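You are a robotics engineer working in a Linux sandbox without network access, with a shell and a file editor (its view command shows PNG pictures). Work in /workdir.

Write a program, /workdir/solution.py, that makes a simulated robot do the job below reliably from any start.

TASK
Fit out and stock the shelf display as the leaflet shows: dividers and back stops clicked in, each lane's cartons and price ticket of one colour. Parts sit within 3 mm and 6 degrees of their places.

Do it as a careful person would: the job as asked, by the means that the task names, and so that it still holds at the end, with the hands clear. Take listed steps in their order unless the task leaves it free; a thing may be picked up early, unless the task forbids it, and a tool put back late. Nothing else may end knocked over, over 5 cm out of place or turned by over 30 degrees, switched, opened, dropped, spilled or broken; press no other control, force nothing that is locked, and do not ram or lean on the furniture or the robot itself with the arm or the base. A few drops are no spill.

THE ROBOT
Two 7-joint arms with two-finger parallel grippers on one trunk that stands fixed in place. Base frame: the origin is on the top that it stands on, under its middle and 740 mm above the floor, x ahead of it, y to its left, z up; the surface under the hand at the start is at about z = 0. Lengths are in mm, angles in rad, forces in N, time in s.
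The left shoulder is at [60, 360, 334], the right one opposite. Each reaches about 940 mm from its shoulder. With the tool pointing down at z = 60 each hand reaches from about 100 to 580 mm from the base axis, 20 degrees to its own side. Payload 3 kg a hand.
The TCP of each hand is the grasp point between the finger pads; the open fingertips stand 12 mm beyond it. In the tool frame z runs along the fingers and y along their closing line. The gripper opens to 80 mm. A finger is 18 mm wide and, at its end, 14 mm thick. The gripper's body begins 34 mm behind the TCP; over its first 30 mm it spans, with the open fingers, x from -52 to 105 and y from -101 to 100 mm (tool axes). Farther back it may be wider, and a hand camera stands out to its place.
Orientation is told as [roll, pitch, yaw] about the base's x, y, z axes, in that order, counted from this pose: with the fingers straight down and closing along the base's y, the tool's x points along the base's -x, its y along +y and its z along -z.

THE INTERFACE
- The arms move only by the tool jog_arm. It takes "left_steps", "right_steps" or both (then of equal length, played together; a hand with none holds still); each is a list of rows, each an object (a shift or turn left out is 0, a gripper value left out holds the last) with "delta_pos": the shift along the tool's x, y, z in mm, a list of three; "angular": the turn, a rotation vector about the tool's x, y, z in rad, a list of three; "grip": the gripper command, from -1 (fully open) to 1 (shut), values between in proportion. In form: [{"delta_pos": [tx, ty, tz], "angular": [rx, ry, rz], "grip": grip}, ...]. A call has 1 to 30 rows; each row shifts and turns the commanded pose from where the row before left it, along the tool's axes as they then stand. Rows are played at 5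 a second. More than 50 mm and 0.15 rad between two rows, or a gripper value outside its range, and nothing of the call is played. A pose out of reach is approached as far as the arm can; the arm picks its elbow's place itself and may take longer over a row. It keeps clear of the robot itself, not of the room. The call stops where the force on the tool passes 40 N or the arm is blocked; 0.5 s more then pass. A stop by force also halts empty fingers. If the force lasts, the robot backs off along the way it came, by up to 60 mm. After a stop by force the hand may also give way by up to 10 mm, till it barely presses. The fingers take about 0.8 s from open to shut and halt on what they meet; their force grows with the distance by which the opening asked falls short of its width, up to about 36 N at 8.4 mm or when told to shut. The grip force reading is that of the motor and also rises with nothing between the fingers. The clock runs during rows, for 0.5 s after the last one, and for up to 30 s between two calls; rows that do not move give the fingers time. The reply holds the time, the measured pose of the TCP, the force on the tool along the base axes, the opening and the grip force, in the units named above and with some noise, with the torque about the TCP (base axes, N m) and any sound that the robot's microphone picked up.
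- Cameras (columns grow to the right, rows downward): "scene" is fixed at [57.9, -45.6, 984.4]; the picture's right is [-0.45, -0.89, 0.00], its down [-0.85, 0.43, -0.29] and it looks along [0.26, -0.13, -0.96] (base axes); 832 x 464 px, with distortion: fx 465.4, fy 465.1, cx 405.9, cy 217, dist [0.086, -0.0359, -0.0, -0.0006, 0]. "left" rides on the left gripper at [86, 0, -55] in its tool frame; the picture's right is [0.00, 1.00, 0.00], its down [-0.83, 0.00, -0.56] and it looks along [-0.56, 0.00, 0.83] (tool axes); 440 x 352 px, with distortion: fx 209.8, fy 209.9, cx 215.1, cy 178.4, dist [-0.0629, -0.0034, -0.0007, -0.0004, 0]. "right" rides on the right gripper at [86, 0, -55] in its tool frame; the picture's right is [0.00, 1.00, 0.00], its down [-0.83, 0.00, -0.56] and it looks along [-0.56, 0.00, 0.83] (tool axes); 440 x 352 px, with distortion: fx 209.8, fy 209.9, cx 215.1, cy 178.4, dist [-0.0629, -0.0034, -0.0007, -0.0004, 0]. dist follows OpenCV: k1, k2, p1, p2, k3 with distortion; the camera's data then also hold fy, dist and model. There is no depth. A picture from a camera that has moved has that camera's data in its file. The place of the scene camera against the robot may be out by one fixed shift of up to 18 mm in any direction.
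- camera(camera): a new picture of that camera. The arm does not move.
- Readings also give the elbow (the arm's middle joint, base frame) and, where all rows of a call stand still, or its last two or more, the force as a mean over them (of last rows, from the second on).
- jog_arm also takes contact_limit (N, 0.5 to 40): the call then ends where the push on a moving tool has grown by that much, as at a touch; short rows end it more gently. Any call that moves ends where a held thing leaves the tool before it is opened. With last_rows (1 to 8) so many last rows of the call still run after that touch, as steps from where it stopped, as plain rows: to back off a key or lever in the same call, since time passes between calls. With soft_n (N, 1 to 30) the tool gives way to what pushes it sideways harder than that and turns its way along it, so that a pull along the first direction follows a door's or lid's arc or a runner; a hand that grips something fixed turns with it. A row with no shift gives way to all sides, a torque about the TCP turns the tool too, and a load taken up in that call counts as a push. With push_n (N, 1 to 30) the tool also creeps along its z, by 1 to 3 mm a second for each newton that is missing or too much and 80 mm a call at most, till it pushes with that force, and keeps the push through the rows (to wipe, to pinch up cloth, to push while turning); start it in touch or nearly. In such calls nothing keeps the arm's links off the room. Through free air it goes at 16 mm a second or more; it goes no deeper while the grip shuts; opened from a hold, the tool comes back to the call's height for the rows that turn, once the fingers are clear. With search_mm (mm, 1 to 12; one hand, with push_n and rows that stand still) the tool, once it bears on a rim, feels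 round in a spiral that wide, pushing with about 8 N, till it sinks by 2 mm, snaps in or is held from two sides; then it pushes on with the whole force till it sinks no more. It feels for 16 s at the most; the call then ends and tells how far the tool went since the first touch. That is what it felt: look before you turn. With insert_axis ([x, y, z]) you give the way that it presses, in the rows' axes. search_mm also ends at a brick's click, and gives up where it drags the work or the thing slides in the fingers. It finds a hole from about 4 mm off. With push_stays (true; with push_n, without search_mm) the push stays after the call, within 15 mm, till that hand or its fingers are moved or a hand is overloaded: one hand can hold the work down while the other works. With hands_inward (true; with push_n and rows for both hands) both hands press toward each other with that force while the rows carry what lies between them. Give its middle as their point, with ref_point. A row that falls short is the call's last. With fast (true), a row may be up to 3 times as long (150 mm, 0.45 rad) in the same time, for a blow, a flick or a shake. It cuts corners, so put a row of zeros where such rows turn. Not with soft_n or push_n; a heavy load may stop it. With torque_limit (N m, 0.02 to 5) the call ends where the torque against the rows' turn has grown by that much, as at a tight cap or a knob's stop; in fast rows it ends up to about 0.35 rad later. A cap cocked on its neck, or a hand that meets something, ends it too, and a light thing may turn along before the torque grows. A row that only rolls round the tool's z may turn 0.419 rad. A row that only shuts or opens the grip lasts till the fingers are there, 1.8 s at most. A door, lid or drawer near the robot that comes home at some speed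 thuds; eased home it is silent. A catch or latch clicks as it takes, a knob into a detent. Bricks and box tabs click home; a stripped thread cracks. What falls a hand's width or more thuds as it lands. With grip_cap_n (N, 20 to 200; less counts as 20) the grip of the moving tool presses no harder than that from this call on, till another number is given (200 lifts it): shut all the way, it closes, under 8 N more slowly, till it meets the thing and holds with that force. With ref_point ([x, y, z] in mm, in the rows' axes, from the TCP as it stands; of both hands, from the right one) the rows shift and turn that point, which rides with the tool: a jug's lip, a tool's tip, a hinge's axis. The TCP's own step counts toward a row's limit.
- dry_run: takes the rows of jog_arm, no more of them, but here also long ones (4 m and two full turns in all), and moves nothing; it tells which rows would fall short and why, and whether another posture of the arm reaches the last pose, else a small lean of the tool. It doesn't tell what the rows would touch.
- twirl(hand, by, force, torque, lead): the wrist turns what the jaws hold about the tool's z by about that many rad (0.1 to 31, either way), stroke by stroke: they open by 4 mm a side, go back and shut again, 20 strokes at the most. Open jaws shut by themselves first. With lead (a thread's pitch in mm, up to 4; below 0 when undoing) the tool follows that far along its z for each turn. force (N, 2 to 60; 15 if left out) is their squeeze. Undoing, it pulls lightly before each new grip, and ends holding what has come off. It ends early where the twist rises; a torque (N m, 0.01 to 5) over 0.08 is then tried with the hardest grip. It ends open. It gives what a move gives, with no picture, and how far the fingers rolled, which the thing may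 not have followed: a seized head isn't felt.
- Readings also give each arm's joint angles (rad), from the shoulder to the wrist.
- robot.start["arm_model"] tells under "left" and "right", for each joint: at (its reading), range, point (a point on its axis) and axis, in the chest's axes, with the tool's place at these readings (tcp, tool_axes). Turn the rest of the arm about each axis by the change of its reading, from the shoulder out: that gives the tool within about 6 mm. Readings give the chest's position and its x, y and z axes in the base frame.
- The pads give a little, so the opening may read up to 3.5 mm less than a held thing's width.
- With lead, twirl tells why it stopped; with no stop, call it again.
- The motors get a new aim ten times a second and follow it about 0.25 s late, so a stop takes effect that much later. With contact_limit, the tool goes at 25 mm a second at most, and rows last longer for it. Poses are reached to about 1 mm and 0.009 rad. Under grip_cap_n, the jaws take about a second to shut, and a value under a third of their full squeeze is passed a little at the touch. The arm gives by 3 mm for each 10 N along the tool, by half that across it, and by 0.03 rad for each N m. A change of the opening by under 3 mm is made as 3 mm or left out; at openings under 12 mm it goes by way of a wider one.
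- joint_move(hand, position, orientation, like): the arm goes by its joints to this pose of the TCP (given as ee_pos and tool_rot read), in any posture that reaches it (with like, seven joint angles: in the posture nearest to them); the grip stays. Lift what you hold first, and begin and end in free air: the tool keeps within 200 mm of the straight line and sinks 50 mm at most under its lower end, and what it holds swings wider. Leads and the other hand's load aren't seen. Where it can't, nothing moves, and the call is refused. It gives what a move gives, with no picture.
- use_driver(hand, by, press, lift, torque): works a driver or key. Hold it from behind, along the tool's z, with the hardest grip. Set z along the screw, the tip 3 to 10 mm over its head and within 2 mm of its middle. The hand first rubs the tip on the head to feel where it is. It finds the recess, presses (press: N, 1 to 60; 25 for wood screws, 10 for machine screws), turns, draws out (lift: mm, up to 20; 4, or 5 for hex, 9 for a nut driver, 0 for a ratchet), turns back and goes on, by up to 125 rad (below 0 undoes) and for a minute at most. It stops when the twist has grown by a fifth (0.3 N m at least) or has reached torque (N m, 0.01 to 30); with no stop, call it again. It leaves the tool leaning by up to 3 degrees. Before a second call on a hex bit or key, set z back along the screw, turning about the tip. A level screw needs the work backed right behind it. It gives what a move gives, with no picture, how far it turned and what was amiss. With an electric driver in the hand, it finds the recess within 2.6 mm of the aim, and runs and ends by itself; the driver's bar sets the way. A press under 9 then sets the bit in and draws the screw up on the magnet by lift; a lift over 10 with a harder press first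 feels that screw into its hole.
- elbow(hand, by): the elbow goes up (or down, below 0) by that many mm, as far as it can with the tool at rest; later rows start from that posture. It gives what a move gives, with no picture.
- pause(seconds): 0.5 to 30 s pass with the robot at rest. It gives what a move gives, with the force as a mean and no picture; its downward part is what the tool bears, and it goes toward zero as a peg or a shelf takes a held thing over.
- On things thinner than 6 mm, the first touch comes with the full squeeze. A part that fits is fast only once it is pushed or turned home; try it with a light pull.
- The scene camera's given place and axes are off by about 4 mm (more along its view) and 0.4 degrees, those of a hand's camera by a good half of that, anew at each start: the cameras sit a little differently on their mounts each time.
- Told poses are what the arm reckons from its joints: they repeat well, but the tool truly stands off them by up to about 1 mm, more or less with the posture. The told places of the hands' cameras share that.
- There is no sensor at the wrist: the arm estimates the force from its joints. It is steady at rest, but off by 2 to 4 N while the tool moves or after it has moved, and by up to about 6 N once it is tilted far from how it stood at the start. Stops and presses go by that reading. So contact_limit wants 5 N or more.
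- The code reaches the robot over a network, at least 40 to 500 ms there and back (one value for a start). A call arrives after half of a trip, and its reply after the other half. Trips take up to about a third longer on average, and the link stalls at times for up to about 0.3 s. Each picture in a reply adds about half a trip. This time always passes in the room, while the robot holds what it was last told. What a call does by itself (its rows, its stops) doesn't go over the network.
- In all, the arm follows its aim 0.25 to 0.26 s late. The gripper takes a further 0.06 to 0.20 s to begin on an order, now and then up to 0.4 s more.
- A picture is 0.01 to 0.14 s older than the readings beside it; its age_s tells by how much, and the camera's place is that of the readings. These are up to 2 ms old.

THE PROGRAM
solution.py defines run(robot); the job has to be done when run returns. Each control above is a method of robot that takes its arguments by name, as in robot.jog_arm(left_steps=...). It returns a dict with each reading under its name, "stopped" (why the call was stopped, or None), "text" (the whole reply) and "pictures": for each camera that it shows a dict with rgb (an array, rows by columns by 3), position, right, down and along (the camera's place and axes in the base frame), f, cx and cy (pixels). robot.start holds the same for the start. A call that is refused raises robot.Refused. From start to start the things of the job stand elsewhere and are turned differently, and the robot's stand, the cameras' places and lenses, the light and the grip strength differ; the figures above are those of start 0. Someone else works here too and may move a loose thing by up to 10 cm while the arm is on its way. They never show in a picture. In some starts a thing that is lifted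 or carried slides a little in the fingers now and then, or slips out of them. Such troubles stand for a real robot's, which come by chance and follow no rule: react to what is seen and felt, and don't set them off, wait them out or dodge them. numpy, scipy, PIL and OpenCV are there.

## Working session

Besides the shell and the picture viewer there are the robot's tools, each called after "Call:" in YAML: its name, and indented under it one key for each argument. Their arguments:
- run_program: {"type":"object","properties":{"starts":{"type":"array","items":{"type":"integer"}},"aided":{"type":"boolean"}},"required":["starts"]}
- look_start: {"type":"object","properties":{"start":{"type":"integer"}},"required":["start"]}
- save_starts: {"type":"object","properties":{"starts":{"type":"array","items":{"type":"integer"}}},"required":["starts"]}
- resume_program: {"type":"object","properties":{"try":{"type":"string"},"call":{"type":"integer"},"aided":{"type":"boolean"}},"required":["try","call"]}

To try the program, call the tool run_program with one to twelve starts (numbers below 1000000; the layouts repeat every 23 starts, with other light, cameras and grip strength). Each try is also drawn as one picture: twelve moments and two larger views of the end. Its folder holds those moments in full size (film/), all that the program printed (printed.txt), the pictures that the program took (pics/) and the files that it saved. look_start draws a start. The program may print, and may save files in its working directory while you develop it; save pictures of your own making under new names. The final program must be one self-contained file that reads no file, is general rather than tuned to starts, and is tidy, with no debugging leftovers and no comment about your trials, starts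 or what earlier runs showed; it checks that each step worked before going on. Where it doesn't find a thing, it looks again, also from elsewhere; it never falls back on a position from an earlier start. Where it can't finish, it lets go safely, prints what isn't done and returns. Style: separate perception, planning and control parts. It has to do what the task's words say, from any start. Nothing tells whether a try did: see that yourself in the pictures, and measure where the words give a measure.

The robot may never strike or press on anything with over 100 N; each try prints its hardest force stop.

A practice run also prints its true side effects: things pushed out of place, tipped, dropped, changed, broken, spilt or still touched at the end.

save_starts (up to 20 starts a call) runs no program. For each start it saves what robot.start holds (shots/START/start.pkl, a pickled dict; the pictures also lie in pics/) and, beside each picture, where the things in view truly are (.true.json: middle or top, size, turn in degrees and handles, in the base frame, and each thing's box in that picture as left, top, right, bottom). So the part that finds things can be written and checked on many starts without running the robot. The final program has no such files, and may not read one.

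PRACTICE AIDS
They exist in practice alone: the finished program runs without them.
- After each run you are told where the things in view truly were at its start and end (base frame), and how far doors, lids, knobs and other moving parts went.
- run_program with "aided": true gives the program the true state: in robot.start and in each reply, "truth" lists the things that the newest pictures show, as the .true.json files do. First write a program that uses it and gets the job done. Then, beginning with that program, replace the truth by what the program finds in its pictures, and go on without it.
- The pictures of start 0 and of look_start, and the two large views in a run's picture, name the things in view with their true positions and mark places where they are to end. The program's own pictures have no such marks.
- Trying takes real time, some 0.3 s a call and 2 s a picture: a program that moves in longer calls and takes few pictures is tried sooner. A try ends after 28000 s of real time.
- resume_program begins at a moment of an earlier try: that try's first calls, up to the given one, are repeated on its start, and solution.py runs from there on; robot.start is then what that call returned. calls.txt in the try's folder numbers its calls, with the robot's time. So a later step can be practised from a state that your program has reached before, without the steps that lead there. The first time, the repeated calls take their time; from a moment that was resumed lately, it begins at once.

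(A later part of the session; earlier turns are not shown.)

View /tmp/v.png

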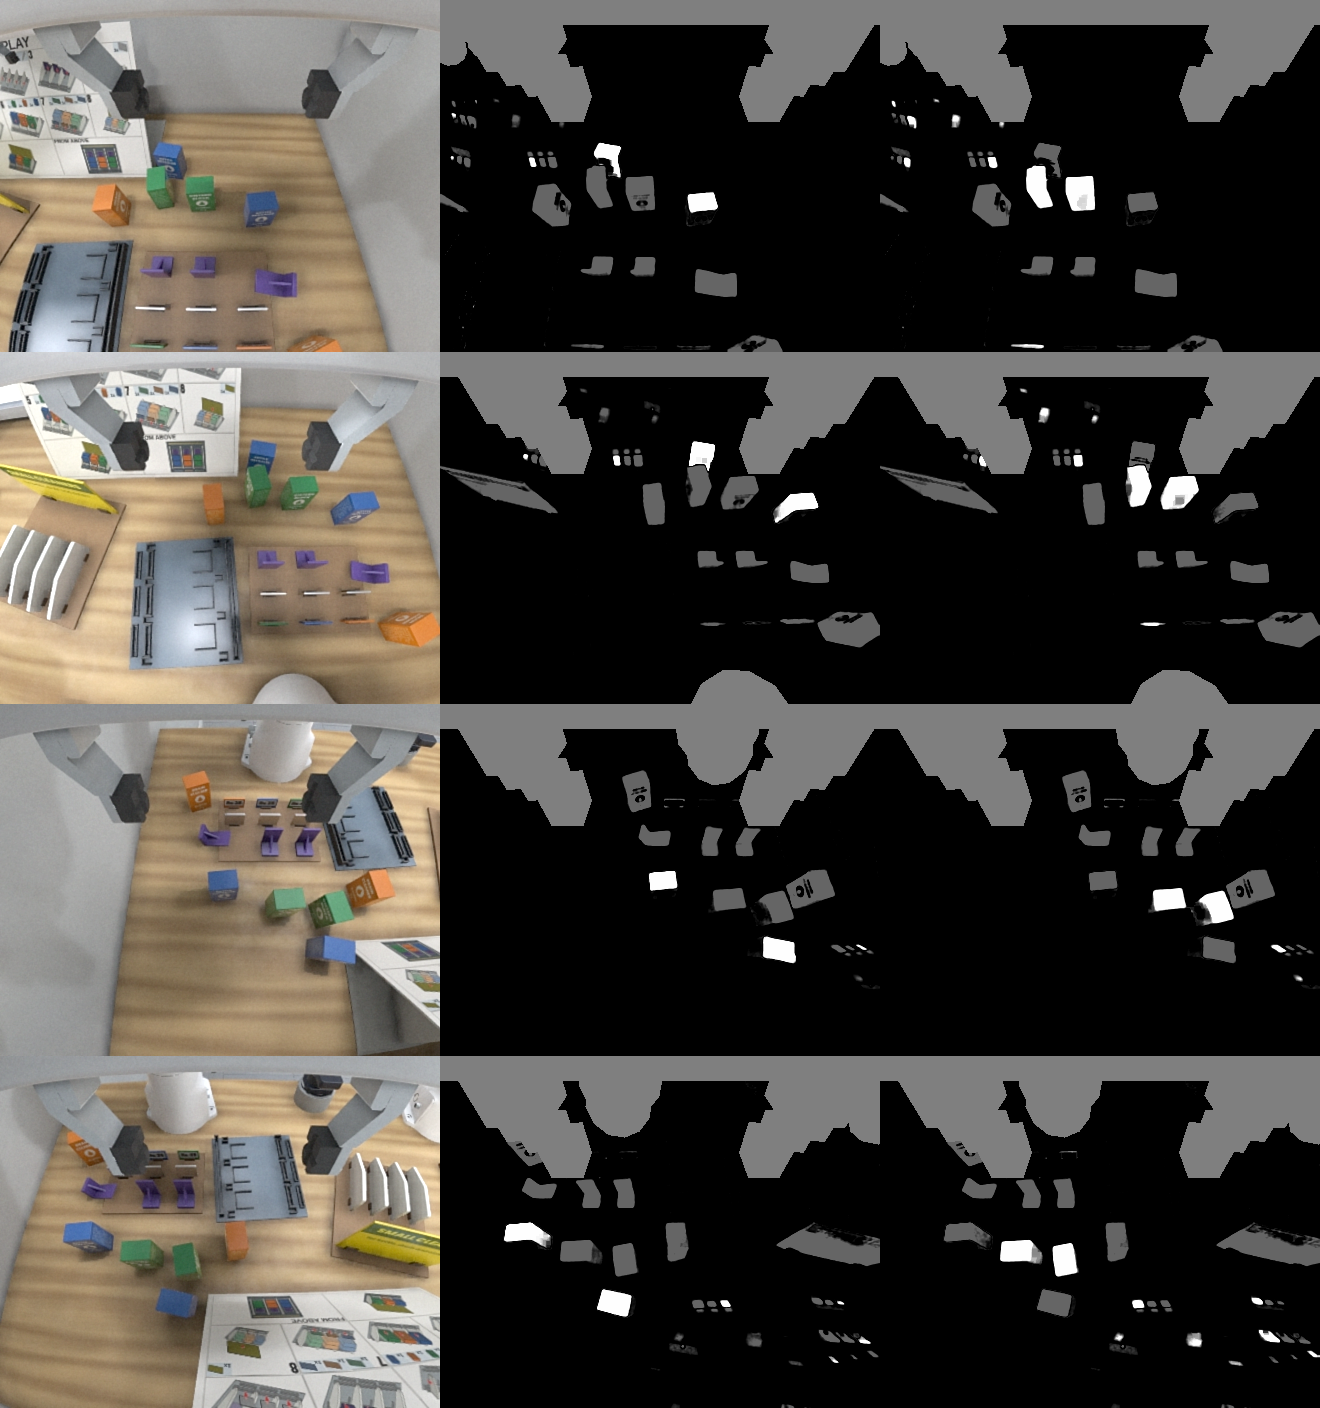

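```bash
cd /workdir; cat > /tmp/b.py <<'E'
exec(open('/workdir/dev/load.py').read())
NAMES={'descaler carton':'blue','drain cleaner carton':'orange','cistern block carton':'green'}
COL={'blue':(40,80,255),'orange':(255,120,0),'green':(0,170,0)}
im=np.full((800,800,3),255,np.uint8)
def px(u,v): return np.stack([(u+1)*360,(0.9-v)*360],-1).astype(int)
def put(p,c):
    p=p[(p>=0).all(1)&(p<800).all(1)]; im[p[:,1],p[:,0]]=c
for k in np.arange(-1,1.3,.2):
    cv2.line(im,tuple(px(k,-2.).tolist()),tuple(px(k,2.).tolist()),(220,220,220) if abs(k)>.01 else (0,0,0)); cv2.line(im,tuple(px(-2.,k-.2).tolist()),tuple(px(2.,k-.2).tolist()),(220,220,220) if abs(k-.2)>.01 else (0,0,0))
for run in [(10,0),(10,4),(10,7),8,9]:
    g,V=viewsof(run)
    truth={}
    for v in V:
        for x in v.truth or []: truth[(x['name'],*x['centre'])]=x
    C=[(NAMES[k[0]],flat_pose(*x['centre'][:2],np.radians(x['yaw']))) for k,x in truth.items() if k[0] in NAMES and x['tilt']==0]
    B=Boxes.joined(CARTON.boxes.at(T) for c,T in C)
    for v in V[1:]:
        v.share('wood')
        def tint(P,others):
            P=P[v.shows(P,others)]
            if not len(P): return np.zeros((0,2),int)
            p=v.pixels(P); return px(*[sampled(t+3,p[None])[0]-3 for t in v._tints[:2]])
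        put(tint(np.random.rand(300,3)*[500,900,0]+[0,-600,0],B),(170,170,170))
        for c,T in C:
            P=np.vstack([grid_of([-25,25],np.linspace(-12,12,4),np.linspace(8,72,6)),grid_of(np.linspace(-19,19,5),[-17,17],np.linspace(8,72,6)),grid_of([-15,0,15],[-9,9],[80])])
            put(tint(apply(T,P),B),COL[c])
save([im],1)
for s in range(23):
    st=start(s); print(s,st['left_ee_pos'],st['right_ee_pos'],end=' | ' if s%2==0 else '\n')
E
python3 /tmp/b.py
```

```text
0 [611.0, -107.0, 249.5] [344.8, -436.7, 342.9] | 1 [550.0, -101.9, 289.6] [412.8, -560.5, 296.6]
2 [552.5, -89.5, 316.3] [694.5, -359.5, 240.5] | 3 [484.6, -24.8, 305.6] [319.0, -459.4, 341.9]
4 [610.1, -52.6, 254.8] [69.5, -780.0, 251.4] | 5 [609.8, -32.0, 253.1] [386.2, -490.4, 320.4]
6 [528.4, -25.2, 313.9] [464.0, -486.6, 320.9] | 7 [552.0, -93.1, 323.4] [352.6, -427.0, 272.7]
8 [517.2, -3.8, 300.0] [356.6, -433.4, 331.8] | 9 [553.9, -81.8, 262.1] [69.6, -779.4, 249.7]
10 [555.1, -72.4, 299.1] [66.7, -667.6, 329.2] | 11 [614.9, -23.9, 340.2] [453.1, -507.9, 276.2]
12 [626.6, 29.9, 323.7] [693.8, -360.7, 240.2] | 13 [553.0, -85.7, 308.4] [419.8, -451.1, 348.4]
14 [609.2, 51.2, 259.9] [379.1, -445.3, 252.2] | 15 [517.5, -33.8, 303.2] [69.2, -779.0, 253.0]
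16 [613.3, -9.9, 306.0] [447.7, -449.1, 321.9] | 17 [553.5, -84.7, 325.2] [69.0, -780.1, 272.7]
18 [590.6, -31.8, 300.3] [440.9, -506.6, 332.7] | 19 [585.5, -77.2, 317.0] [456.7, -510.7, 347.3]
20 [640.9, -90.4, 251.6] [68.7, -779.6, 284.8] | 21 [482.0, -55.7, 238.4] [419.1, -476.7, 290.0]
22 [539.1, -57.5, 345.5] [694.4, -360.0, 240.8] | 
```

View /tmp/v.png

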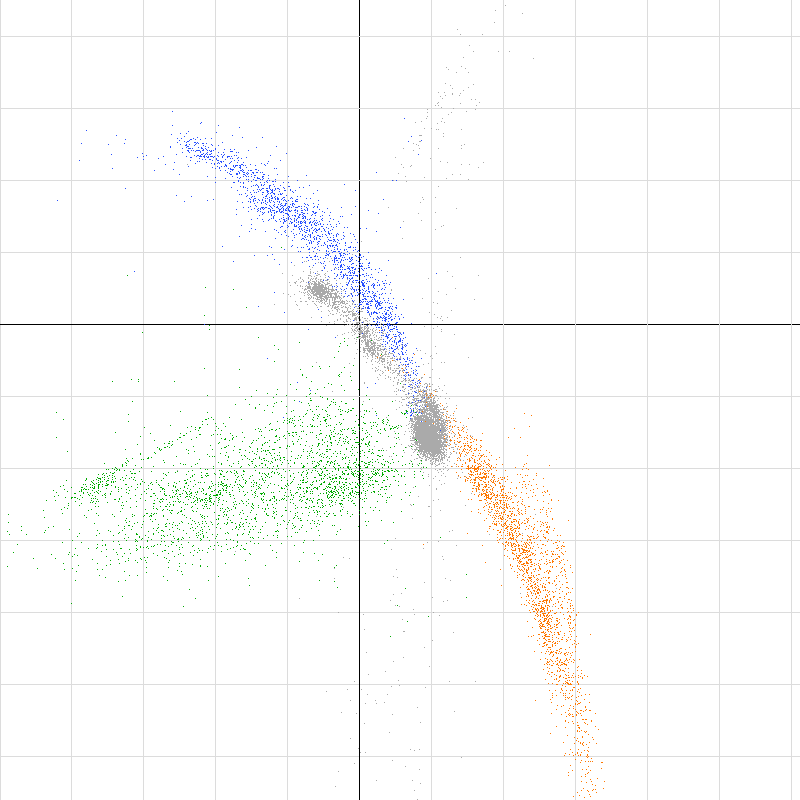

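```bash
cd /workdir; python3 - <<'E'
import re
p='src/c_edges.py'; s=open(p).read()
s=s.replace('''    "blue": lambda u, v, light: ramp(v - u, 0.42, 0.62) * ramp(u, -0.1, -0.2) * ramp(v, 0.08, 0.2),
    "purple": lambda u, v, light: ramp(v, 0.1, 0.3) * ramp(u, -0.08, 0.05),
    "green": lambda u, v, light: ramp(u, -0.06, -0.24) * ramp(v, -0.05, -0.2),
''','''    "blue": lambda u, v, light: ramp(v + 0.3 * u, 0.08, 0.22) * ramp(u + 0.25 * v, 0.14, 0.04),
    "purple": lambda u, v, light: ramp(v + u, 0.25, 0.45) * ramp(u, -0.02, 0.08) * ramp(v, 0.05, 0.2),
    "green": lambda u, v, light: ramp(u, 0.1, -0.12) * ramp(v, -0.1, -0.22) * ramp(v + u, -0.85, -0.7) ** (u > -0.2),
''')
s=s.replace('''"orange": lambda u, v, light: ramp(u, 0.31, 0.41) * ramp(v, -0.3, -0.42)''','''"orange": lambda u, v, light: ramp(u, 0.28, 0.39) * ramp(v, -0.28, -0.4)''')
s=s.replace('''    def prism(profile, half_width, cue, step=2.5, top_cue=None):
        """A counter-clockwise (y, z) profile drawn out along x; faces that look up may have a cue of their own."""''','''    def prism(profile, half_width, cue, step=2.5):
        """A counter-clockwise (y, z) profile drawn out along x."""''')
s=s.replace('''            for a, b, first, second in found:
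                top = top_cue is not None and first[2] > 0.7
                lines.append(Edges.line(a, b, first, second, top_cue if top else cue, top, step))
''','''            lines += [Edges.line(*entry, cue, step) for entry in found]
''')
s=s.replace('''            if normals[k - 1] @ normal < 0.9 and np.cross(normals[k - 1], normal)[0] > 0:
                faces = sorted((normal, normals[k - 1]), key=lambda n: -n[2])
                found.append(([-half_width, *corner], [half_width, *corner], *faces))''','''            if normals[k - 1] @ normal < 0.9 and np.cross(normals[k - 1], normal)[0] > 0:
                found.append(([-half_width, *corner], [half_width, *corner], normal, normals[k - 1]))''')
s=s.replace('''    An edge is looked for where it is the model's outline; a crease also where its first face is in view."""

    FIELDS = ("point", "along", "first", "second", "cue", "crease")

    def __init__(self, point, along, first, second, cue, crease):
        self.point, self.along, self.first, self.second = point, along, first, second
        self.cue, self.crease = cue, crease
''','''    An edge is looked for where it is the model's outline, or where it borders a face that looks up into the light."""

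    FIELDS = ("point", "along", "first", "second", "cue")

    def __init__(self, point, along, first, second, cue):
        self.point, self.along, self.first, self.second, self.cue = point, along, first, second, cue
''')
s=s.replace("def line(a, b, first, second, cue, crease=False, step=2.5, inset=1.0):","def line(a, b, first, second, cue, step=2.5, inset=1.0):")
s=s.replace("*same, np.full(count, crease))","*same)")
s=s.replace('''self.first @ turn, self.second @ turn,
                     self.cue, self.crease)''','''self.first @ turn, self.second @ turn, self.cue)''')
open(p,'w').write(s)
E
grep -n "crease\|top_cue\|\"any\"" src/*.py
```

```text
src/c_edges.py:8:CUE = {"dark": (-0.33, -0.34, -0.33), "bright": (0.0, 0.3, 0.7), "grey": (-1.0, 0.0, 1.0), "any": (0, 0, 0),
src/c_edges.py:189:        self.index = np.nonzero(outline | (edges.crease & (facing[:, 0] > 0.03)))[0]
src/d_models.py:74:            lines.append(Edges.line(a, b, Z, side, cue, crease=True, step=6))
src/d_models.py:96:        top = "bright" if colour == "white" else "any"
src/d_models.py:101:    return (Edges.prism([(-16, 0), (16, 0), (16, 6), (-12, 6), (-12, 58), (-16, 58)], 18, colour, 2.0, "any")
```

```bash
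cd /workdir; python3 - <<'E'
p='src/c_edges.py'; s=open(p).read()
s=s.replace('''    An edge is looked for where it is the model's outline, or where it borders a face that looks up into the light."""

    FIELDS = ("point", "along", "first", "second", "cue")

    def __init__(self, point, along, first, second, cue):
        self.point, self.along, self.first, self.second, self.cue = point, along, first, second, cue
''','''    An edge is looked for where it is the model's outline; a crease also where it borders a face that looks up."""

    FIELDS = ("point", "along", "first", "second", "cue", "crease")

    def __init__(self, point, along, first, second, cue, crease):
        self.point, self.along, self.first, self.second = point, along, first, second
        self.cue, self.crease = cue, crease
''')
s=s.replace("def line(a, b, first, second, cue, step=2.5, inset=1.0):","def line(a, b, first, second, cue, step=2.5, crease=False, inset=1.0):")
s=s.replace("(b - a), *same)","(b - a), *same, np.full(count, crease))")
s=s.replace("self.first @ turn, self.second @ turn, self.cue)","self.first @ turn, self.second @ turn,\n                     self.cue, self.crease)")
s=s.replace("Edges.line(*entry, cue, step) for","Edges.line(*entry, cue, step, crease=True) for")
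s=s.replace(''' "grey": (-1.0, 0.0, 1.0), "any": (0, 0, 0),
       "white": (-0.3, 0.3, 0.9),
''',''' "grey": (-1.0, 0.0, 1.0), "white": (-0.3, 0.3, 0.9),
''').replace(''' "bright": (0.0, 0.3, 0.7),''','')
s=s.replace('''        self.index = np.nonzero(outline | (edges.crease & (facing[:, 0] > 0.03)))[0]
''','''        upward = np.stack([edges.first[:, 2], edges.second[:, 2]], 1)
        crease = edges.crease & (facing.min(1) >= 0) & (upward.max(1) > 0.45)
        self.index = np.nonzero(outline | crease)[0]
''')
s=s.replace('''        edges, facing = edges[self.index], facing[self.index]
''','''        edges, crease = edges[self.index], crease[self.index]
        first_shown = np.where(crease, upward[self.index].argmax(1), facing[self.index].argmax(1))[:, None] == 0
''')
s=s.replace('''        shown = np.where(facing[:, :1] > 0, edges.first, edges.second)
        other = np.where(facing[:, :1] > 0, edges.second, edges.first)
''','''        shown = np.where(first_shown, edges.first, edges.second)
        other = np.where(first_shown, edges.second, edges.first)
''')
s=s.replace('''        gate = np.where(edges.cue.any(1)[:, None], np.clip(agrees / 0.14, 0, 1), 0.7)
''','''        same_hue = crease & (np.abs(edges.cue.sum(1)) < 0.1)
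        gate = np.clip(agrees / 0.14, 0.5 * same_hue[:, None], 1)
''')
open(p,'w').write(s)
p='src/d_models.py'; s=open(p).read()
s=s.replace('''        top = "bright" if colour == "white" else "any"
''','').replace("2.5 if x < 50 else 5, top)","2.5 if x < 50 else 5)").replace('18, colour, 2.0, "any")','18, colour, 2.0)').replace('3.5, colour, 3, "bright")','3.5, colour, 3)')
open(p,'w').write(s)
p='src/e_finding.py'; s=open(p).read()
a=s.index('def colour_votes'); b=s.index('def sightings')
s=s[:a]+'''def colour_votes(view, colour):
    """For each pixel: 1 for the colour, -1 for the bench, little for the rest: print, gloss or things in front."""
    share = cv2.morphologyEx(view.share(colour), cv2.MORPH_CLOSE, np.ones((5, 5), np.uint8))
    return (share - (1 - share) * (0.25 + 0.75 * view.share("wood"))) * np.isinf(view.depth)


'''+s[b:]
open(p,'w').write(s)
E
cat > /tmp/b.py <<'E'
exec(open('/workdir/dev/load.py').read())
def P(T): return np.array([*T[:3,3],np.degrees(yaw_of(T)),np.degrees(np.arccos(min(T[2,2],1)))]).round(1)
fl=lambda p: 0. if -100<p[0]<740 and -1000<p[1]<500 else None
for s in (4,7,0):
    g,V=viewsof((10,s)); F=[]
    print({(x['name'][:4],*x['centre'][:2],x['yaw']%180) for v in V for x in v.truth or [] if 'carton' in x['name']})
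    for c in LANE_COLOURS:
        f=find_loose(V,CARTON,c,CARTON.rests,fl,Boxes()); F+=[(c,T) for sc,T in f]
        print(c,[(round(float(sc),2),P(T)) for sc,T in f])
B=Boxes.joined(CARTON.boxes.at(T) for c,T in F)
save([draw(V[i],[Traces(V[i],CARTON.edges[c].at(T),B) for c,T in F],sc=4,crop=cr) for i,cr in ((6,(40,260,130,260)),(7,(170,390,130,260)),(8,(70,290,90,220)),(9,(170,390,80,210)))],2)
E
python3 /tmp/b.py
```

```text
{('desc', 403.0, -752.0, 55.0), ('desc', 538.0, -618.0, 59.0), ('cist', 413.0, -648.0, 79.0), ('drai', 346.0, -673.0, 77.0), ('cist', 495.0, -536.0, 101.0), ('drai', 407.0, -516.0, 97.0)}
blue [(0.47, array([ 403.7, -752. ,    0. ,   55.4,    0. ])), (0.41, array([ 539.7, -616.6,    0. ,   62.7,    0. ]))]
orange [(0.41, array([ 347.6, -671.4,    0. ,   74.5,    0. ])), (0.39, array([ 408.7, -514.7,    0. ,   96.2,    0. ]))]
green [(0.45, array([ 497. , -535.5,    0. ,  101.3,    0. ])), (0.4, array([ 414.5, -647.6,    0. ,   80.3,    0. ]))]
{('cist', 477.0, -262.0, 110.0), ('cist', 393.0, -348.0, 99.0), ('drai', 139.0, -162.0, 76.0), ('drai', 459.0, -457.0, 71.0), ('desc', 446.0, -533.0, 143.0), ('desc', 506.0, -326.0, 177.0)}
blue [(0.34, array([ 444.5, -534.2,    0. ,  144.2,    0. ])), (0.34, array([ 506. , -325.8,    0. ,  177. ,    0. ]))]
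orange [(0.4, array([ 140.4, -160.3,    0. ,   74.8,    0. ])), (0.37, array([ 460.2, -457.5,    0. ,   72.2,    0. ]))]
green [(0.41, array([ 477.3, -261.4,    0. ,  108.7,    0. ])), (0.37, array([ 392.2, -348.6,    0. ,  101.5,    0. ]))]
{('drai', 201.0, -559.0, 110.0), ('desc', 535.0, -321.0, 78.0), ('cist', 454.0, -392.0, 94.0), ('desc', 422.0, -501.0, 96.0), ('drai', 428.0, -224.0, 7.0), ('cist', 468.0, -310.0, 12.0)}
blue [(0.45, array([ 419.3, -501.5,    0. ,   97.9,    0. ])), (0.42, array([ 535.5, -322. ,    0. ,   79.2,    0. ]))]
orange [(0.52, array([ 199.2, -559. ,    0. ,  110. ,    0. ])), (0.49, array([ 426.5, -224.8,    0. ,    7.6,    0. ]))]
green [(0.46, array([ 468.4, -310.4,    0. ,    9.6,    0. ])), (0.45, array([ 452.2, -392.3,    0. ,   93.4,    0. ]))]
```

View /tmp/v.png

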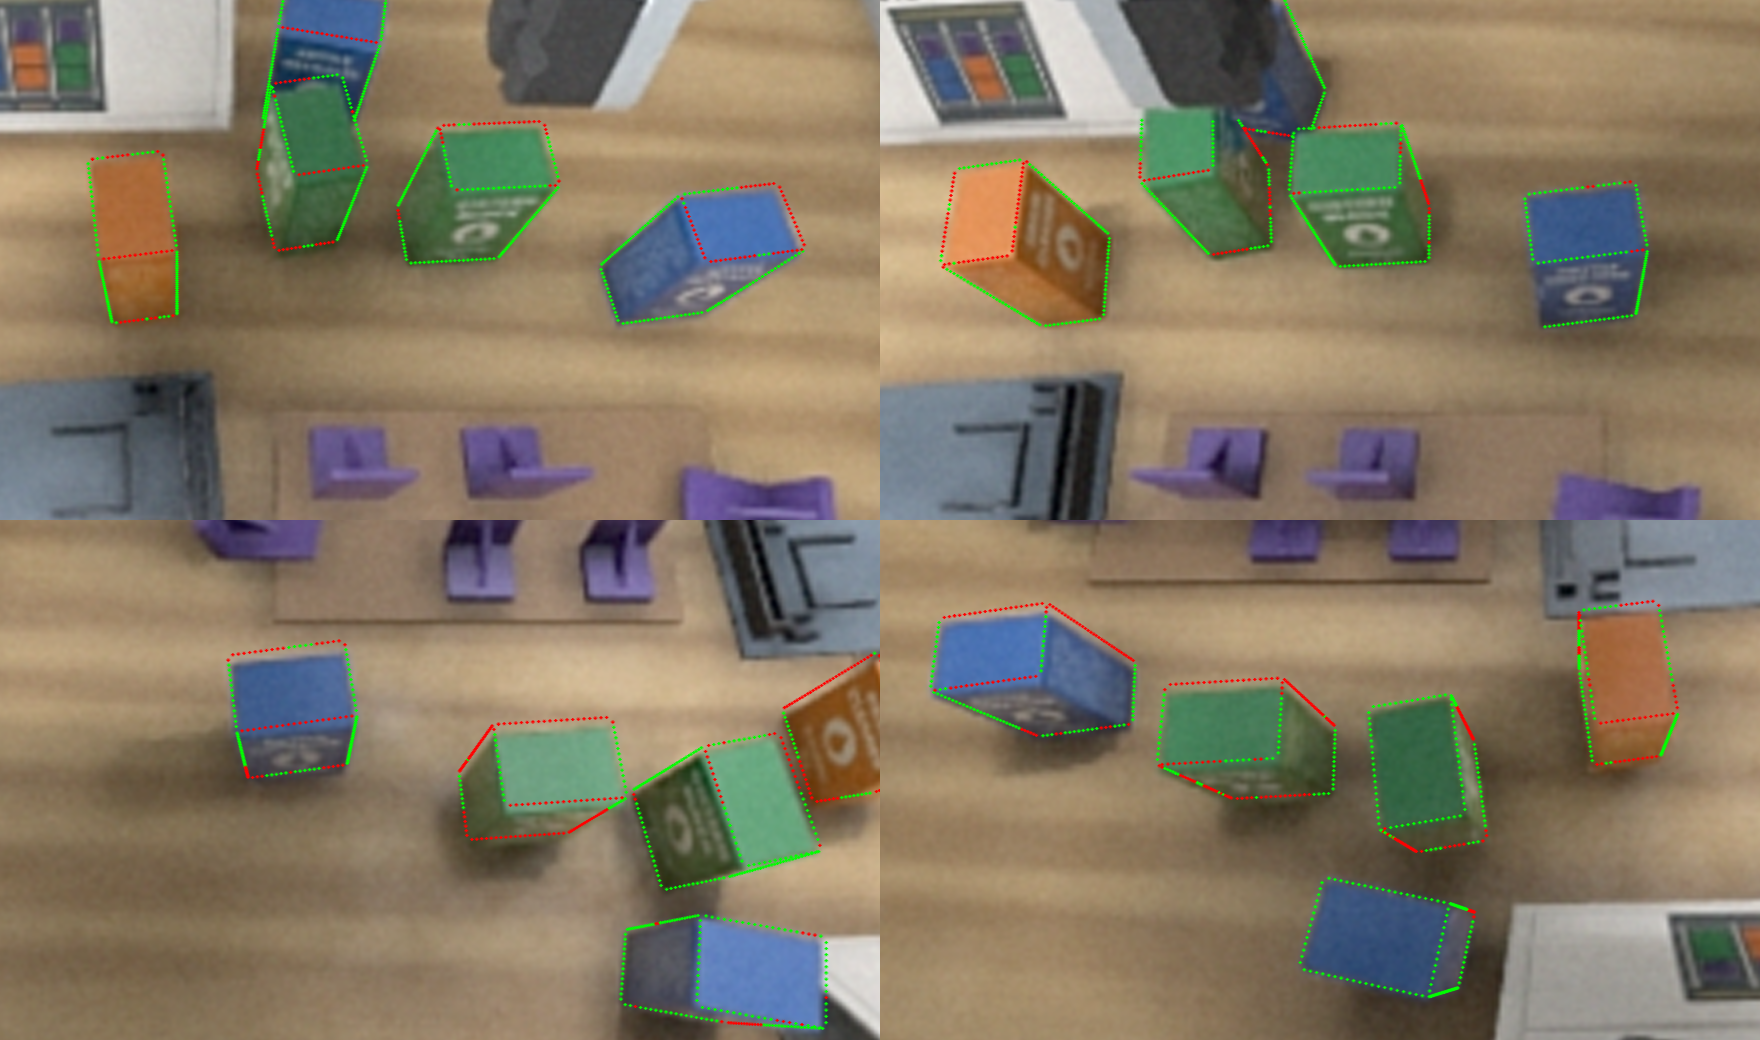

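```bash
cd /workdir; python3 - <<'E'
p='src/e_finding.py'; s=open(p).read()
a=s.index('def camera_mount'); b=s.index('def best_places')
s=s[:a]+'''def rough_mount(view, told):
    """A hand camera's place on its tool, from where a picture shows the finger pads."""
    view.camera, view.depth[:] = view.tool @ told, np.inf
    traces = Traces(view, pad_edges(view.opening).at(view.tool), reach=20)
    trials = grid_of(np.arange(-6.5, 6.6, 0.5), np.arange(-6.5, 6.6, 0.5), np.arange(-9, 11.1, 1.0))
    slope = -traces.sensitivity(view.eye)[:, :3] @ view.camera[:3, :3]
    return told @ pose(trials[traces.merit(trials @ slope.T).argmax()])


def calibrate(views, mounts, marks, others=Boxes(), pads=4.0):
    """The cameras' mounts that make all views agree on the finger pads and on marks given as (edges, pose)."""
    doubt = np.concatenate([[2.5, 2.5, 3.5, 0.005, 0.005, 0.005]] * 2 + [[3, 3, 0.03]] * len(marks))
    change = np.zeros(len(doubt))

    def mount(hand):
        own = change[6 * HANDS.index(hand):][:6]
        return mounts[hand] @ pose(own[:3], rot_of(own[3:]))

    for spread in (3, 2.5, 2, 1.5, 1.2, 1):
        square, pull = np.diag(1 / doubt ** 2), -change / doubt ** 2
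        for view in views:
            view.camera, depth = view.tool @ mount(view.hand), view.depth
            view.depth = np.full_like(depth, np.inf)
            found = [(Traces(view, pad_edges(view.opening).at(view.tool), reach=5), None)]
            view.depth = depth
            for k, (edges, where) in enumerate(marks):
                placed = edges.at(moved(where, change[12 + 3 * k:][:3] @ FLAT_MOVES))
                found.append((Traces(view, placed, others, reach=5), k))
            for traces, k in found:
                slope, first = np.zeros((len(traces), len(doubt))), 6 * HANDS.index(view.hand)
                slope[:, first:first + 6] = -traces.sensitivity(view.eye) @ np.kron(np.eye(2), view.camera[:3, :3])
                offset, strength = traces.nearest(spread)
                weight = robust_weights(offset, strength, spread)
                if k is None:
                    weight *= pads / sum(other.hand == view.hand for other in views)
                else:
                    slope[:, 12 + 3 * k:15 + 3 * k] = traces.sensitivity(marks[k][1][:3, 3]) @ FLAT_MOVES.T
                    weight *= 40 / (weight.sum() + 80)
                square, pull = square + slope.T @ (slope * weight[:, None]), pull + slope.T @ (weight * offset)
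        change += np.linalg.solve(square, pull)
    return {hand: mount(hand) for hand in HANDS}


'''+s[b:]
a=s.index('def find_holder')
s=s[:a]+'''def find_holder(holder, guesses, views):
    fits = [fit(*holder_model(holder), guess, views, (6, 6, 0.06)) for guess in guesses]
    best = max(fits, key=lambda found: found.match, default=None)
    return best.pose if best and best.match > 0.3 else None
'''
open(p,'w').write(s)
p='dev/load.py'; s=open(p).read()
s=s.replace('''            if W: g.mount[h]=camera_mount(W,g.told_mount[h])
''','''            if W: g.mount[h]=rough_mount(W[0],g.told_mount[h])
        g.mount=calibrate([v for v in V[:ncal] if v.opening>60],g.mount,[])
''')
s+='''def P(T): return None if T is None else np.array([*T[:3,3],np.degrees(yaw_of(T)),np.degrees(np.arccos(min(T[2,2],1)))]).round(1)
def D(T): return np.array([*T[:3,3],*np.degrees(rotvec_of(T[:3,:3]))]).round(2)
'''
open(p,'w').write(s)
E
cat > src/e_workplace.py <<'E'


# =============================================================================
# PERCEPTION: what is known of the workplace
# =============================================================================

BENCH_FRONT = -85.0
TALLEST = 270.0  # nothing on the bench stands higher than this
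TALLEST_PART = 140.0


@dataclass(eq=False)
class Part:
    kind: Kind
    colour: str
    pose: np.ndarray

    @property
    def edges(self):
        return self.kind.edges[self.colour]

    @property
    def name(self):
        return self.kind.name if len(self.kind.colours) == 1 else f"{self.colour} {self.kind.name}"

    def boxes(self):
        return self.kind.boxes.at(self.pose)

    def middle(self):
        return apply(self.pose, self.kind.middle)


class Workplace:
    """The bench and the things on it, as the pictures have shown them."""

    def __init__(self):
        self.ahead = self.right = 0.0
        self.leaflet = self.lanes = self.base = self.rack = self.tray = None
        self.parts = []

    def holders(self):
        return [(holder, where) for holder, where in ((RACK, self.rack), (TRAY, self.tray)) if where is not None]

    def left(self):
        """Where the kit ends to the left; other people's things may stand beyond."""
        boxes = Boxes.joined([holder.boxes().at(where) for holder, where in self.holders()] + [BASE_BOXES.at(self.base)])
        return boxes.corners()[..., 1].max() + 25

    def room(self, over_parts=False):
        """Bench, walls and leaflet; what is not known yet is taken to be full up to the tallest thing's height."""
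        known = all(thing is not None for thing in (self.leaflet, self.base, self.rack))
        top = TALLEST if not known else TALLEST_PART if over_parts else 0.0
        boxes = Boxes.spanning((BENCH_FRONT, 1500, -2500, 2500, -100, top), (self.ahead, 1500, -2500, 2500, 0, 2000),
                               (-1000, 1500, -2500, self.right, 0, 2000))
        if known:
            boxes += LEAFLET_BOXES.at(self.leaflet)
            boxes += Boxes.spanning((150, 400, self.left(), 2500, 0, 75), (400, 1500, self.left(), 2500, 0, TALLEST))
        return boxes

    def things(self, without=(), fine=True):
        """The base, the holders and the parts."""
        fixed = [holder.boxes().at(where) for holder, where in self.holders()]
        if self.base is not None:
            fixed.append((BASE_BOXES if fine else BASE_BULK).at(self.base))
        return Boxes.joined(fixed + [part.boxes() for part in self.parts if part not in without])

    def floor_at(self, point):
        """The height of what a thing would lie on there, or None beyond the kit's part of the bench."""
        if not (BENCH_FRONT < point[0] < self.ahead and self.right < point[1] < 640):
            return None
        boards = [(holder.boxes(), where) for holder, where in self.holders()] + [(BASE_BOXES, self.base)]
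        for boxes, where in boards:
            if where is not None and boxes[:1].at(where).distance((point[0], point[1], 1.0))[0] <= 0:
                return 2 * boxes.half[0, 2]
        return 0.0

    def note_walls(self, views):
        """The walls stand where the bench is seen to end, and beyond wherever the arms have been."""
        arms = np.vstack([sphere_places(hand, views[0].joints[hand]) for hand in HANDS])
        radius = np.tile(SPHERES[:, 3], 2)
        ahead, right = bench_ends(views)
        self.ahead, self.right = max(ahead, (arms[:, 0] + radius).max()), min(right, (arms[:, 1] - radius).min())

    def read_survey(self, views):
        """Finds the kit as it was laid out, and tells what is missing."""
        def on_board(point):
            return None if self.floor_at(point) is None else BOARD

        self.base = find_base(views)
        self.leaflet, self.lanes = find_leaflet(views)
        headers = find_loose(views, HEADER, "yellow", HEADER.rests[:1], on_board, Boxes())[:2]
        self.rack = find_holder(RACK, [where @ like @ inverse(RACK.poses()[-1][1]) for _, where in headers
                                       for like in HEADER.likenesses], views)
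        stops = find_loose(views, STOP, "purple", STOP.rests[:1], on_board, Boxes())[:3]
        self.tray = find_holder(TRAY, [where @ inverse(stand) for _, where in stops for stand in TRAY_STOPS], views)
        self.parts = [Part(kind, kind.colours[0], where @ stand)
                      for holder, where in self.holders() for kind, stand in holder.poses()]
        tickets = [part for part in self.parts if part.kind is TICKET]
        for ticket, colour in zip(tickets, ticket_colours(views, [part.pose for part in tickets], self.things(tickets))):
            ticket.colour = colour
        missing = [name for name in ("leaflet", "base", "rack", "tray") if getattr(self, name) is None]
        for kind, colour, count in [(STOP, "purple", 3)] + [(CARTON, colour, 2) for colour in LANE_COLOURS]:
            found = find_loose(views, kind, colour, kind.rests, self.floor_at, self.things())
            found = [Part(kind, colour, where) for score, where in found[:count] if score > 0.12]
            self.parts += found
            missing += [kind.name] * (count - len(found))
        return missing

    def marks(self):
        """Things that stand flat and sharp enough to calibrate the cameras on."""
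        return ([(BASE_EDGES[::2], self.base)] + [(holder_model(holder)[0], where) for holder, where in self.holders()]
                + [(part.edges, part.pose) for part in self.parts if part.kind is CARTON and part.pose[2, 2] > 0.999])
E
cat >> src/e_finding.py <<'E'


def ticket_colours(views, poses, others):
    """The colours of the tickets at these poses; there is one of each."""
    face = grid_of(np.linspace(-22, 22, 12), [-1.5, 1.5], np.linspace(12, 30, 7))
    shares = []
    for where in poses:
        points = apply(where, face)
        seen = [view.shows(points, others + TICKET.boxes.at(where)) for view in views]
        shares.append({colour: sum((view.share_at(colour, points) * some).sum() for view, some in zip(views, seen))
                       for colour in LANE_COLOURS})
    return max(itertools.permutations(LANE_COLOURS),
               key=lambda order: sum(np.sqrt(share[colour]) for share, colour in zip(shares, order)))
E
echo 'BASE_BULK = Boxes.spanning((-113, 113, -98, 98, 0, PLATE + 10), (-105, 105, 80, 92, 0, PLATE + 21))' >> src/d_models.py
cat >> src/f_motion.py <<'E'


def camera_pose(eye, heading, tilt):
    """A camera that looks down, tilted toward a heading, with the fingers on that side."""
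    return pose(eye, rot_z(heading) @ rot_y(-tilt) @ np.array([[0.0, 1, 0], [1, 0, 0], [0, 0, -1]]))


def cameras_round(point, distance, heading):
    """Camera poses that show a point clear of the fingers, those nearest to the heading first."""
    for turn in (0, 0.35, -0.35, 0.7, -0.7):
        for tilt in (0.55, 0.35, 0.8):
            back = rot_z(heading + turn) @ rot_y(-tilt + 0.1) @ Z
            yield camera_pose(point + distance * back, heading + turn, tilt)
E
cat > src/i_arms.py <<'E'


# =============================================================================
# CONTROL: moving through free space and looking round
# =============================================================================

PARKED = np.array([0.0, -0.9, 0.0, 2.0, 0.0, 1.2, 0.0])
SURVEY_HEIGHT = 410.0
LONGEST_HOP = 520.0


class Arms:
    """Moves one arm at a time round what is known of the workplace."""

    def __init__(self, rig, place):
        self.rig, self.place = rig, place
        self.rng = np.random.default_rng(0)

    def space(self, hand, over_parts=False, without=(), load=None, other=None):
        obstacles = self.place.room(over_parts) + self.place.things(without, fine=False)
        return Space(hand, obstacles, self.rig.joints(other_hand(hand)) if other is None else other, load)

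    def go(self, space, joints):
        way = space.way(self.rig.joints(space.hand), joints, self.rng)
        if way is None:
            raise Setback(f"the {space.hand} arm finds no free way")
        for goal in way:
            start = self.rig.joints(space.hand)
            count = int(np.ceil(np.linalg.norm((goal - start) * JOINT_SWEEP) / LONGEST_HOP))
            for k in range(count):
                self._hop(space.hand, start + (goal - start) * (k + 1) / count)

    def _hop(self, hand, joints, halvings=2):
        if not self.rig.hop(hand, joints):
            if not halvings:
                raise Setback(f"a move of the {hand} arm was refused")
            self._hop(hand, (self.rig.joints(hand) + joints) / 2, halvings - 1)
            self._hop(hand, joints, halvings - 1)

    def rise(self, hand, height):
        """Draws the hand straight up, as far as that is within easy reach."""
        tool, joints = self.rig.aim[hand], self.rig.joints(hand)
        for _ in range(int(np.ceil((height - tool[2, 3]) / 20))):
            joints, reached = follow(hand, joints, shifted(tool, 20 * Z))
            if not reached or limit_margin(joints) < 0.03:
                break
            tool = shifted(tool, 20 * Z)
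        if tool is not self.rig.aim[hand]:
            self.rig.jog(hand, tool, step=20)

    def park(self, hand):
        if np.abs(self.rig.joints(hand) - PARKED).max() > 0.15:
            self.rise(hand, TALLEST_PART + 50)
            self.go(self.space(hand, over_parts=True), PARKED)

    def look_from(self, hands, cameras):
        """A picture from the first of the camera poses that one of the hands can take, or None."""
        spaces = [self.space(hand, over_parts=True, other=PARKED) for hand in hands]
        for camera, space in itertools.product(cameras, spaces):
            hand = space.hand
            joints, cost = space.rated_postures([camera @ inverse(self.rig.mount[hand])], margin=15)
            if len(joints) and cost[0] < 4:
                self.park(other_hand(hand))
                self.rise(hand, TALLEST_PART + 50)
                effort = np.linalg.norm((joints - self.rig.joints(hand)) * JOINT_SWEEP, axis=1) / 1000
                self.go(space, joints[np.argmin(cost + effort)])
                return self.rig.look(hand)
        return None

    def look_round(self, point, distance, headings, hands=None):
        """Pictures of a point from several sides."""
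        hands = hands or nearest_hands(point[1])
        views = [self.look_from(hands, cameras_round(point, distance, heading)) for heading in headings]
        return [view for view in views if view]

    def sweep(self, columns):
        """Pictures of the bench from high up: along each column from the near side and from the far side."""
        views = []
        for hand in HANDS:
            mine = [y for y in columns if nearest_hands(y)[0] == hand]
            for x, y, heading in [(250, y, 0.0) for y in mine] + [(540, y, np.pi) for y in mine[::-1]]:
                cameras = [camera_pose((x + shift, y, SURVEY_HEIGHT), heading + turn, 0.35)
                           for shift in (0, 50, -50) for turn in (0, 0.4, -0.4)]
                views.append(self.look_from([hand], cameras))
        return [view for view in views if view]


def nearest_hands(y):
    return HANDS if y > -60 else HANDS[::-1]
E
python3 - <<'E'
p='/workdir/src/h_rig.py'; s=open(p).read()
s=s.replace('''"""A short move by the joints."""''','''"""A short move by the joints; tells whether the robot took it on."""''')
s=s.replace('''        except self.robot.Refused as refusal:
            raise Setback(f"the {hand} arm's move was refused: {refusal}") from refusal
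''','''        except self.robot.Refused:
            return False
''')
s=s.replace('''            raise Setback(f"the {hand} arm was stopped: {self.reply['stopped']}")
''','''            raise Setback(f"the {hand} arm was stopped: {self.reply['stopped']}")
        return True
''')
open(p,'w').write(s)
E
cat > dev/survey1.py <<'E'

def run(robot):
    rig=Rig(robot); place=Workplace(); arms=Arms(rig,place)
    views=[rig.view(h,robot.start['pictures'][h]) for h in HANDS]
    rig.mount=calibrate(views,{v.hand:rough_mount(v,rig.told_mount[v.hand]) for v in views},[])
    for v in views: v.mount_at(rig.mount[v.hand])
    place.note_walls(views)
    for h in HANDS: arms.rise(h,TALLEST+50)
    TAG[0]='sweep'
    views+=arms.sweep(place.right+np.linspace(950,190,4)); place.note_walls(views)
    print(place.ahead,place.right,place.read_survey(views))
    for h in HANDS[::-1]:
        TAG[0]='base'
        arms.look_round(place.base[:3,3],280,np.array([0,1,2,-1])*np.pi/2,[h])
    TAG[0]='rack'; arms.look_round(apply(place.rack,(0,30,30)),280,[yaw_of(place.rack)+.6,yaw_of(place.rack)+.6+np.pi])
    TAG[0]='tray'; arms.look_round(apply(place.tray,(0,10,20)),230,[yaw_of(place.tray)+.6,yaw_of(place.tray)+.6+np.pi])
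E
cat src/*.py dev/survey1.py dev/hook.py > solution.py; cat > /tmp/b.py <<'E'
exec(open('/workdir/dev/load.py').read())
for s in (0,4,7):
    g,V=viewsof((10,s)); W=Workplace(); W.note_walls(V); t=time.time()
    print(W.read_survey(V),W.ahead,W.right,W.left(),time.time()-t); print([(p.name,P(p.pose)) for p in W.parts if p.kind in(STOP,TICKET)])
    t=time.time(); M=calibrate(V,g.mount,W.marks(),W.things()); print(time.time()-t)
    for h in HANDS: print(h,D(inverse(g.told_mount[h])@g.mount[h]),D(inverse(g.told_mount[h])@M[h]))
E
python3 /tmp/b.py
```

```text
[] 736.0 -692.0 253.11272159762234 23.97033381462097
[('green ticket', array([ 213.4, -326.9,    8. ,  -90.1,    0. ])), ('blue ticket', array([ 213.3, -401.9,    8. ,  -90.1,    0. ])), ('orange ticket', array([ 213.1, -476.9,    8. ,  -90.1,    0. ])), ('back stop', array([ 325.7, -402.2,    8. ,  -90.6,    0. ])), ('back stop', array([ 325.3, -327.3,    8. ,  -89.7,    0. ])), ('back stop', array([ 294.8, -549.7,   16. ,  171.8,   90. ]))]
2.3964455127716064
left [ 1.72  0.55  0.3  -0.    0.11  0.16] [ 1.82  0.14  0.41 -0.24  0.06  0.12]
right [ 0.65 -0.46 -0.92  0.01  0.07  0.16] [ 0.61 -1.2  -0.75 -0.41  0.08  0.14]
[] 740.0 -892.0 88.33993585663184 19.71245789527893
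[('green ticket', array([ 147.1, -521.9,    8. , -103. ,    0. ])), ('blue ticket', array([ 130.2, -595. ,    8. , -103. ,    0. ])), ('orange ticket', array([ 113.3, -668.1,    8. , -103. ,    0. ])), ('back stop', array([ 256.2, -547.3,    8. , -106.5,    0. ])), ('back stop', array([ 239.1, -620.3,    8. , -105.9,    0. ])), ('back stop', array([ 222.1, -693.5,    8. , -105.4,    0. ]))]
2.250020980834961
left [ 0.57 -0.2   0.85  0.03 -0.02 -0.18] [ 0.29 -1.01  1.17 -0.46  0.09 -0.26]
right [ 3.29 -2.83  5.69  0.03 -0.1  -0.23] [ 2.92 -3.28  5.72 -0.24  0.1  -0.21]
[] 740.0 -692.0 293.97382736622177 23.666301250457764
[('green ticket', array([ 199.8, -332.2,    8. ,  -88.9,    0. ])), ('blue ticket', array([ 201.3, -407.2,    8. ,  -88.9,    0. ])), ('orange ticket', array([ 202.8, -482.2,    8. ,  -88.9,    0. ])), ('back stop', array([ 295.3, -314.8,   16. , -171.2,   90. ])), ('back stop', array([ 179. , -570.9,   16. ,   98.8,   90. ])), ('back stop', array([ 314.7, -404.2,    8. ,  -90.5,    0. ]))]
2.186194658279419
left [ 0.03 -0.79  2.52  0.01 -0.03  0.01] [-0.14 -1.02  2.54 -0.12  0.07  0.04]
right [ 0.66 -0.71  1.64 -0.03 -0.07 -0.07] [ 0.22 -1.75  1.85 -0.64  0.19  0.02]
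```

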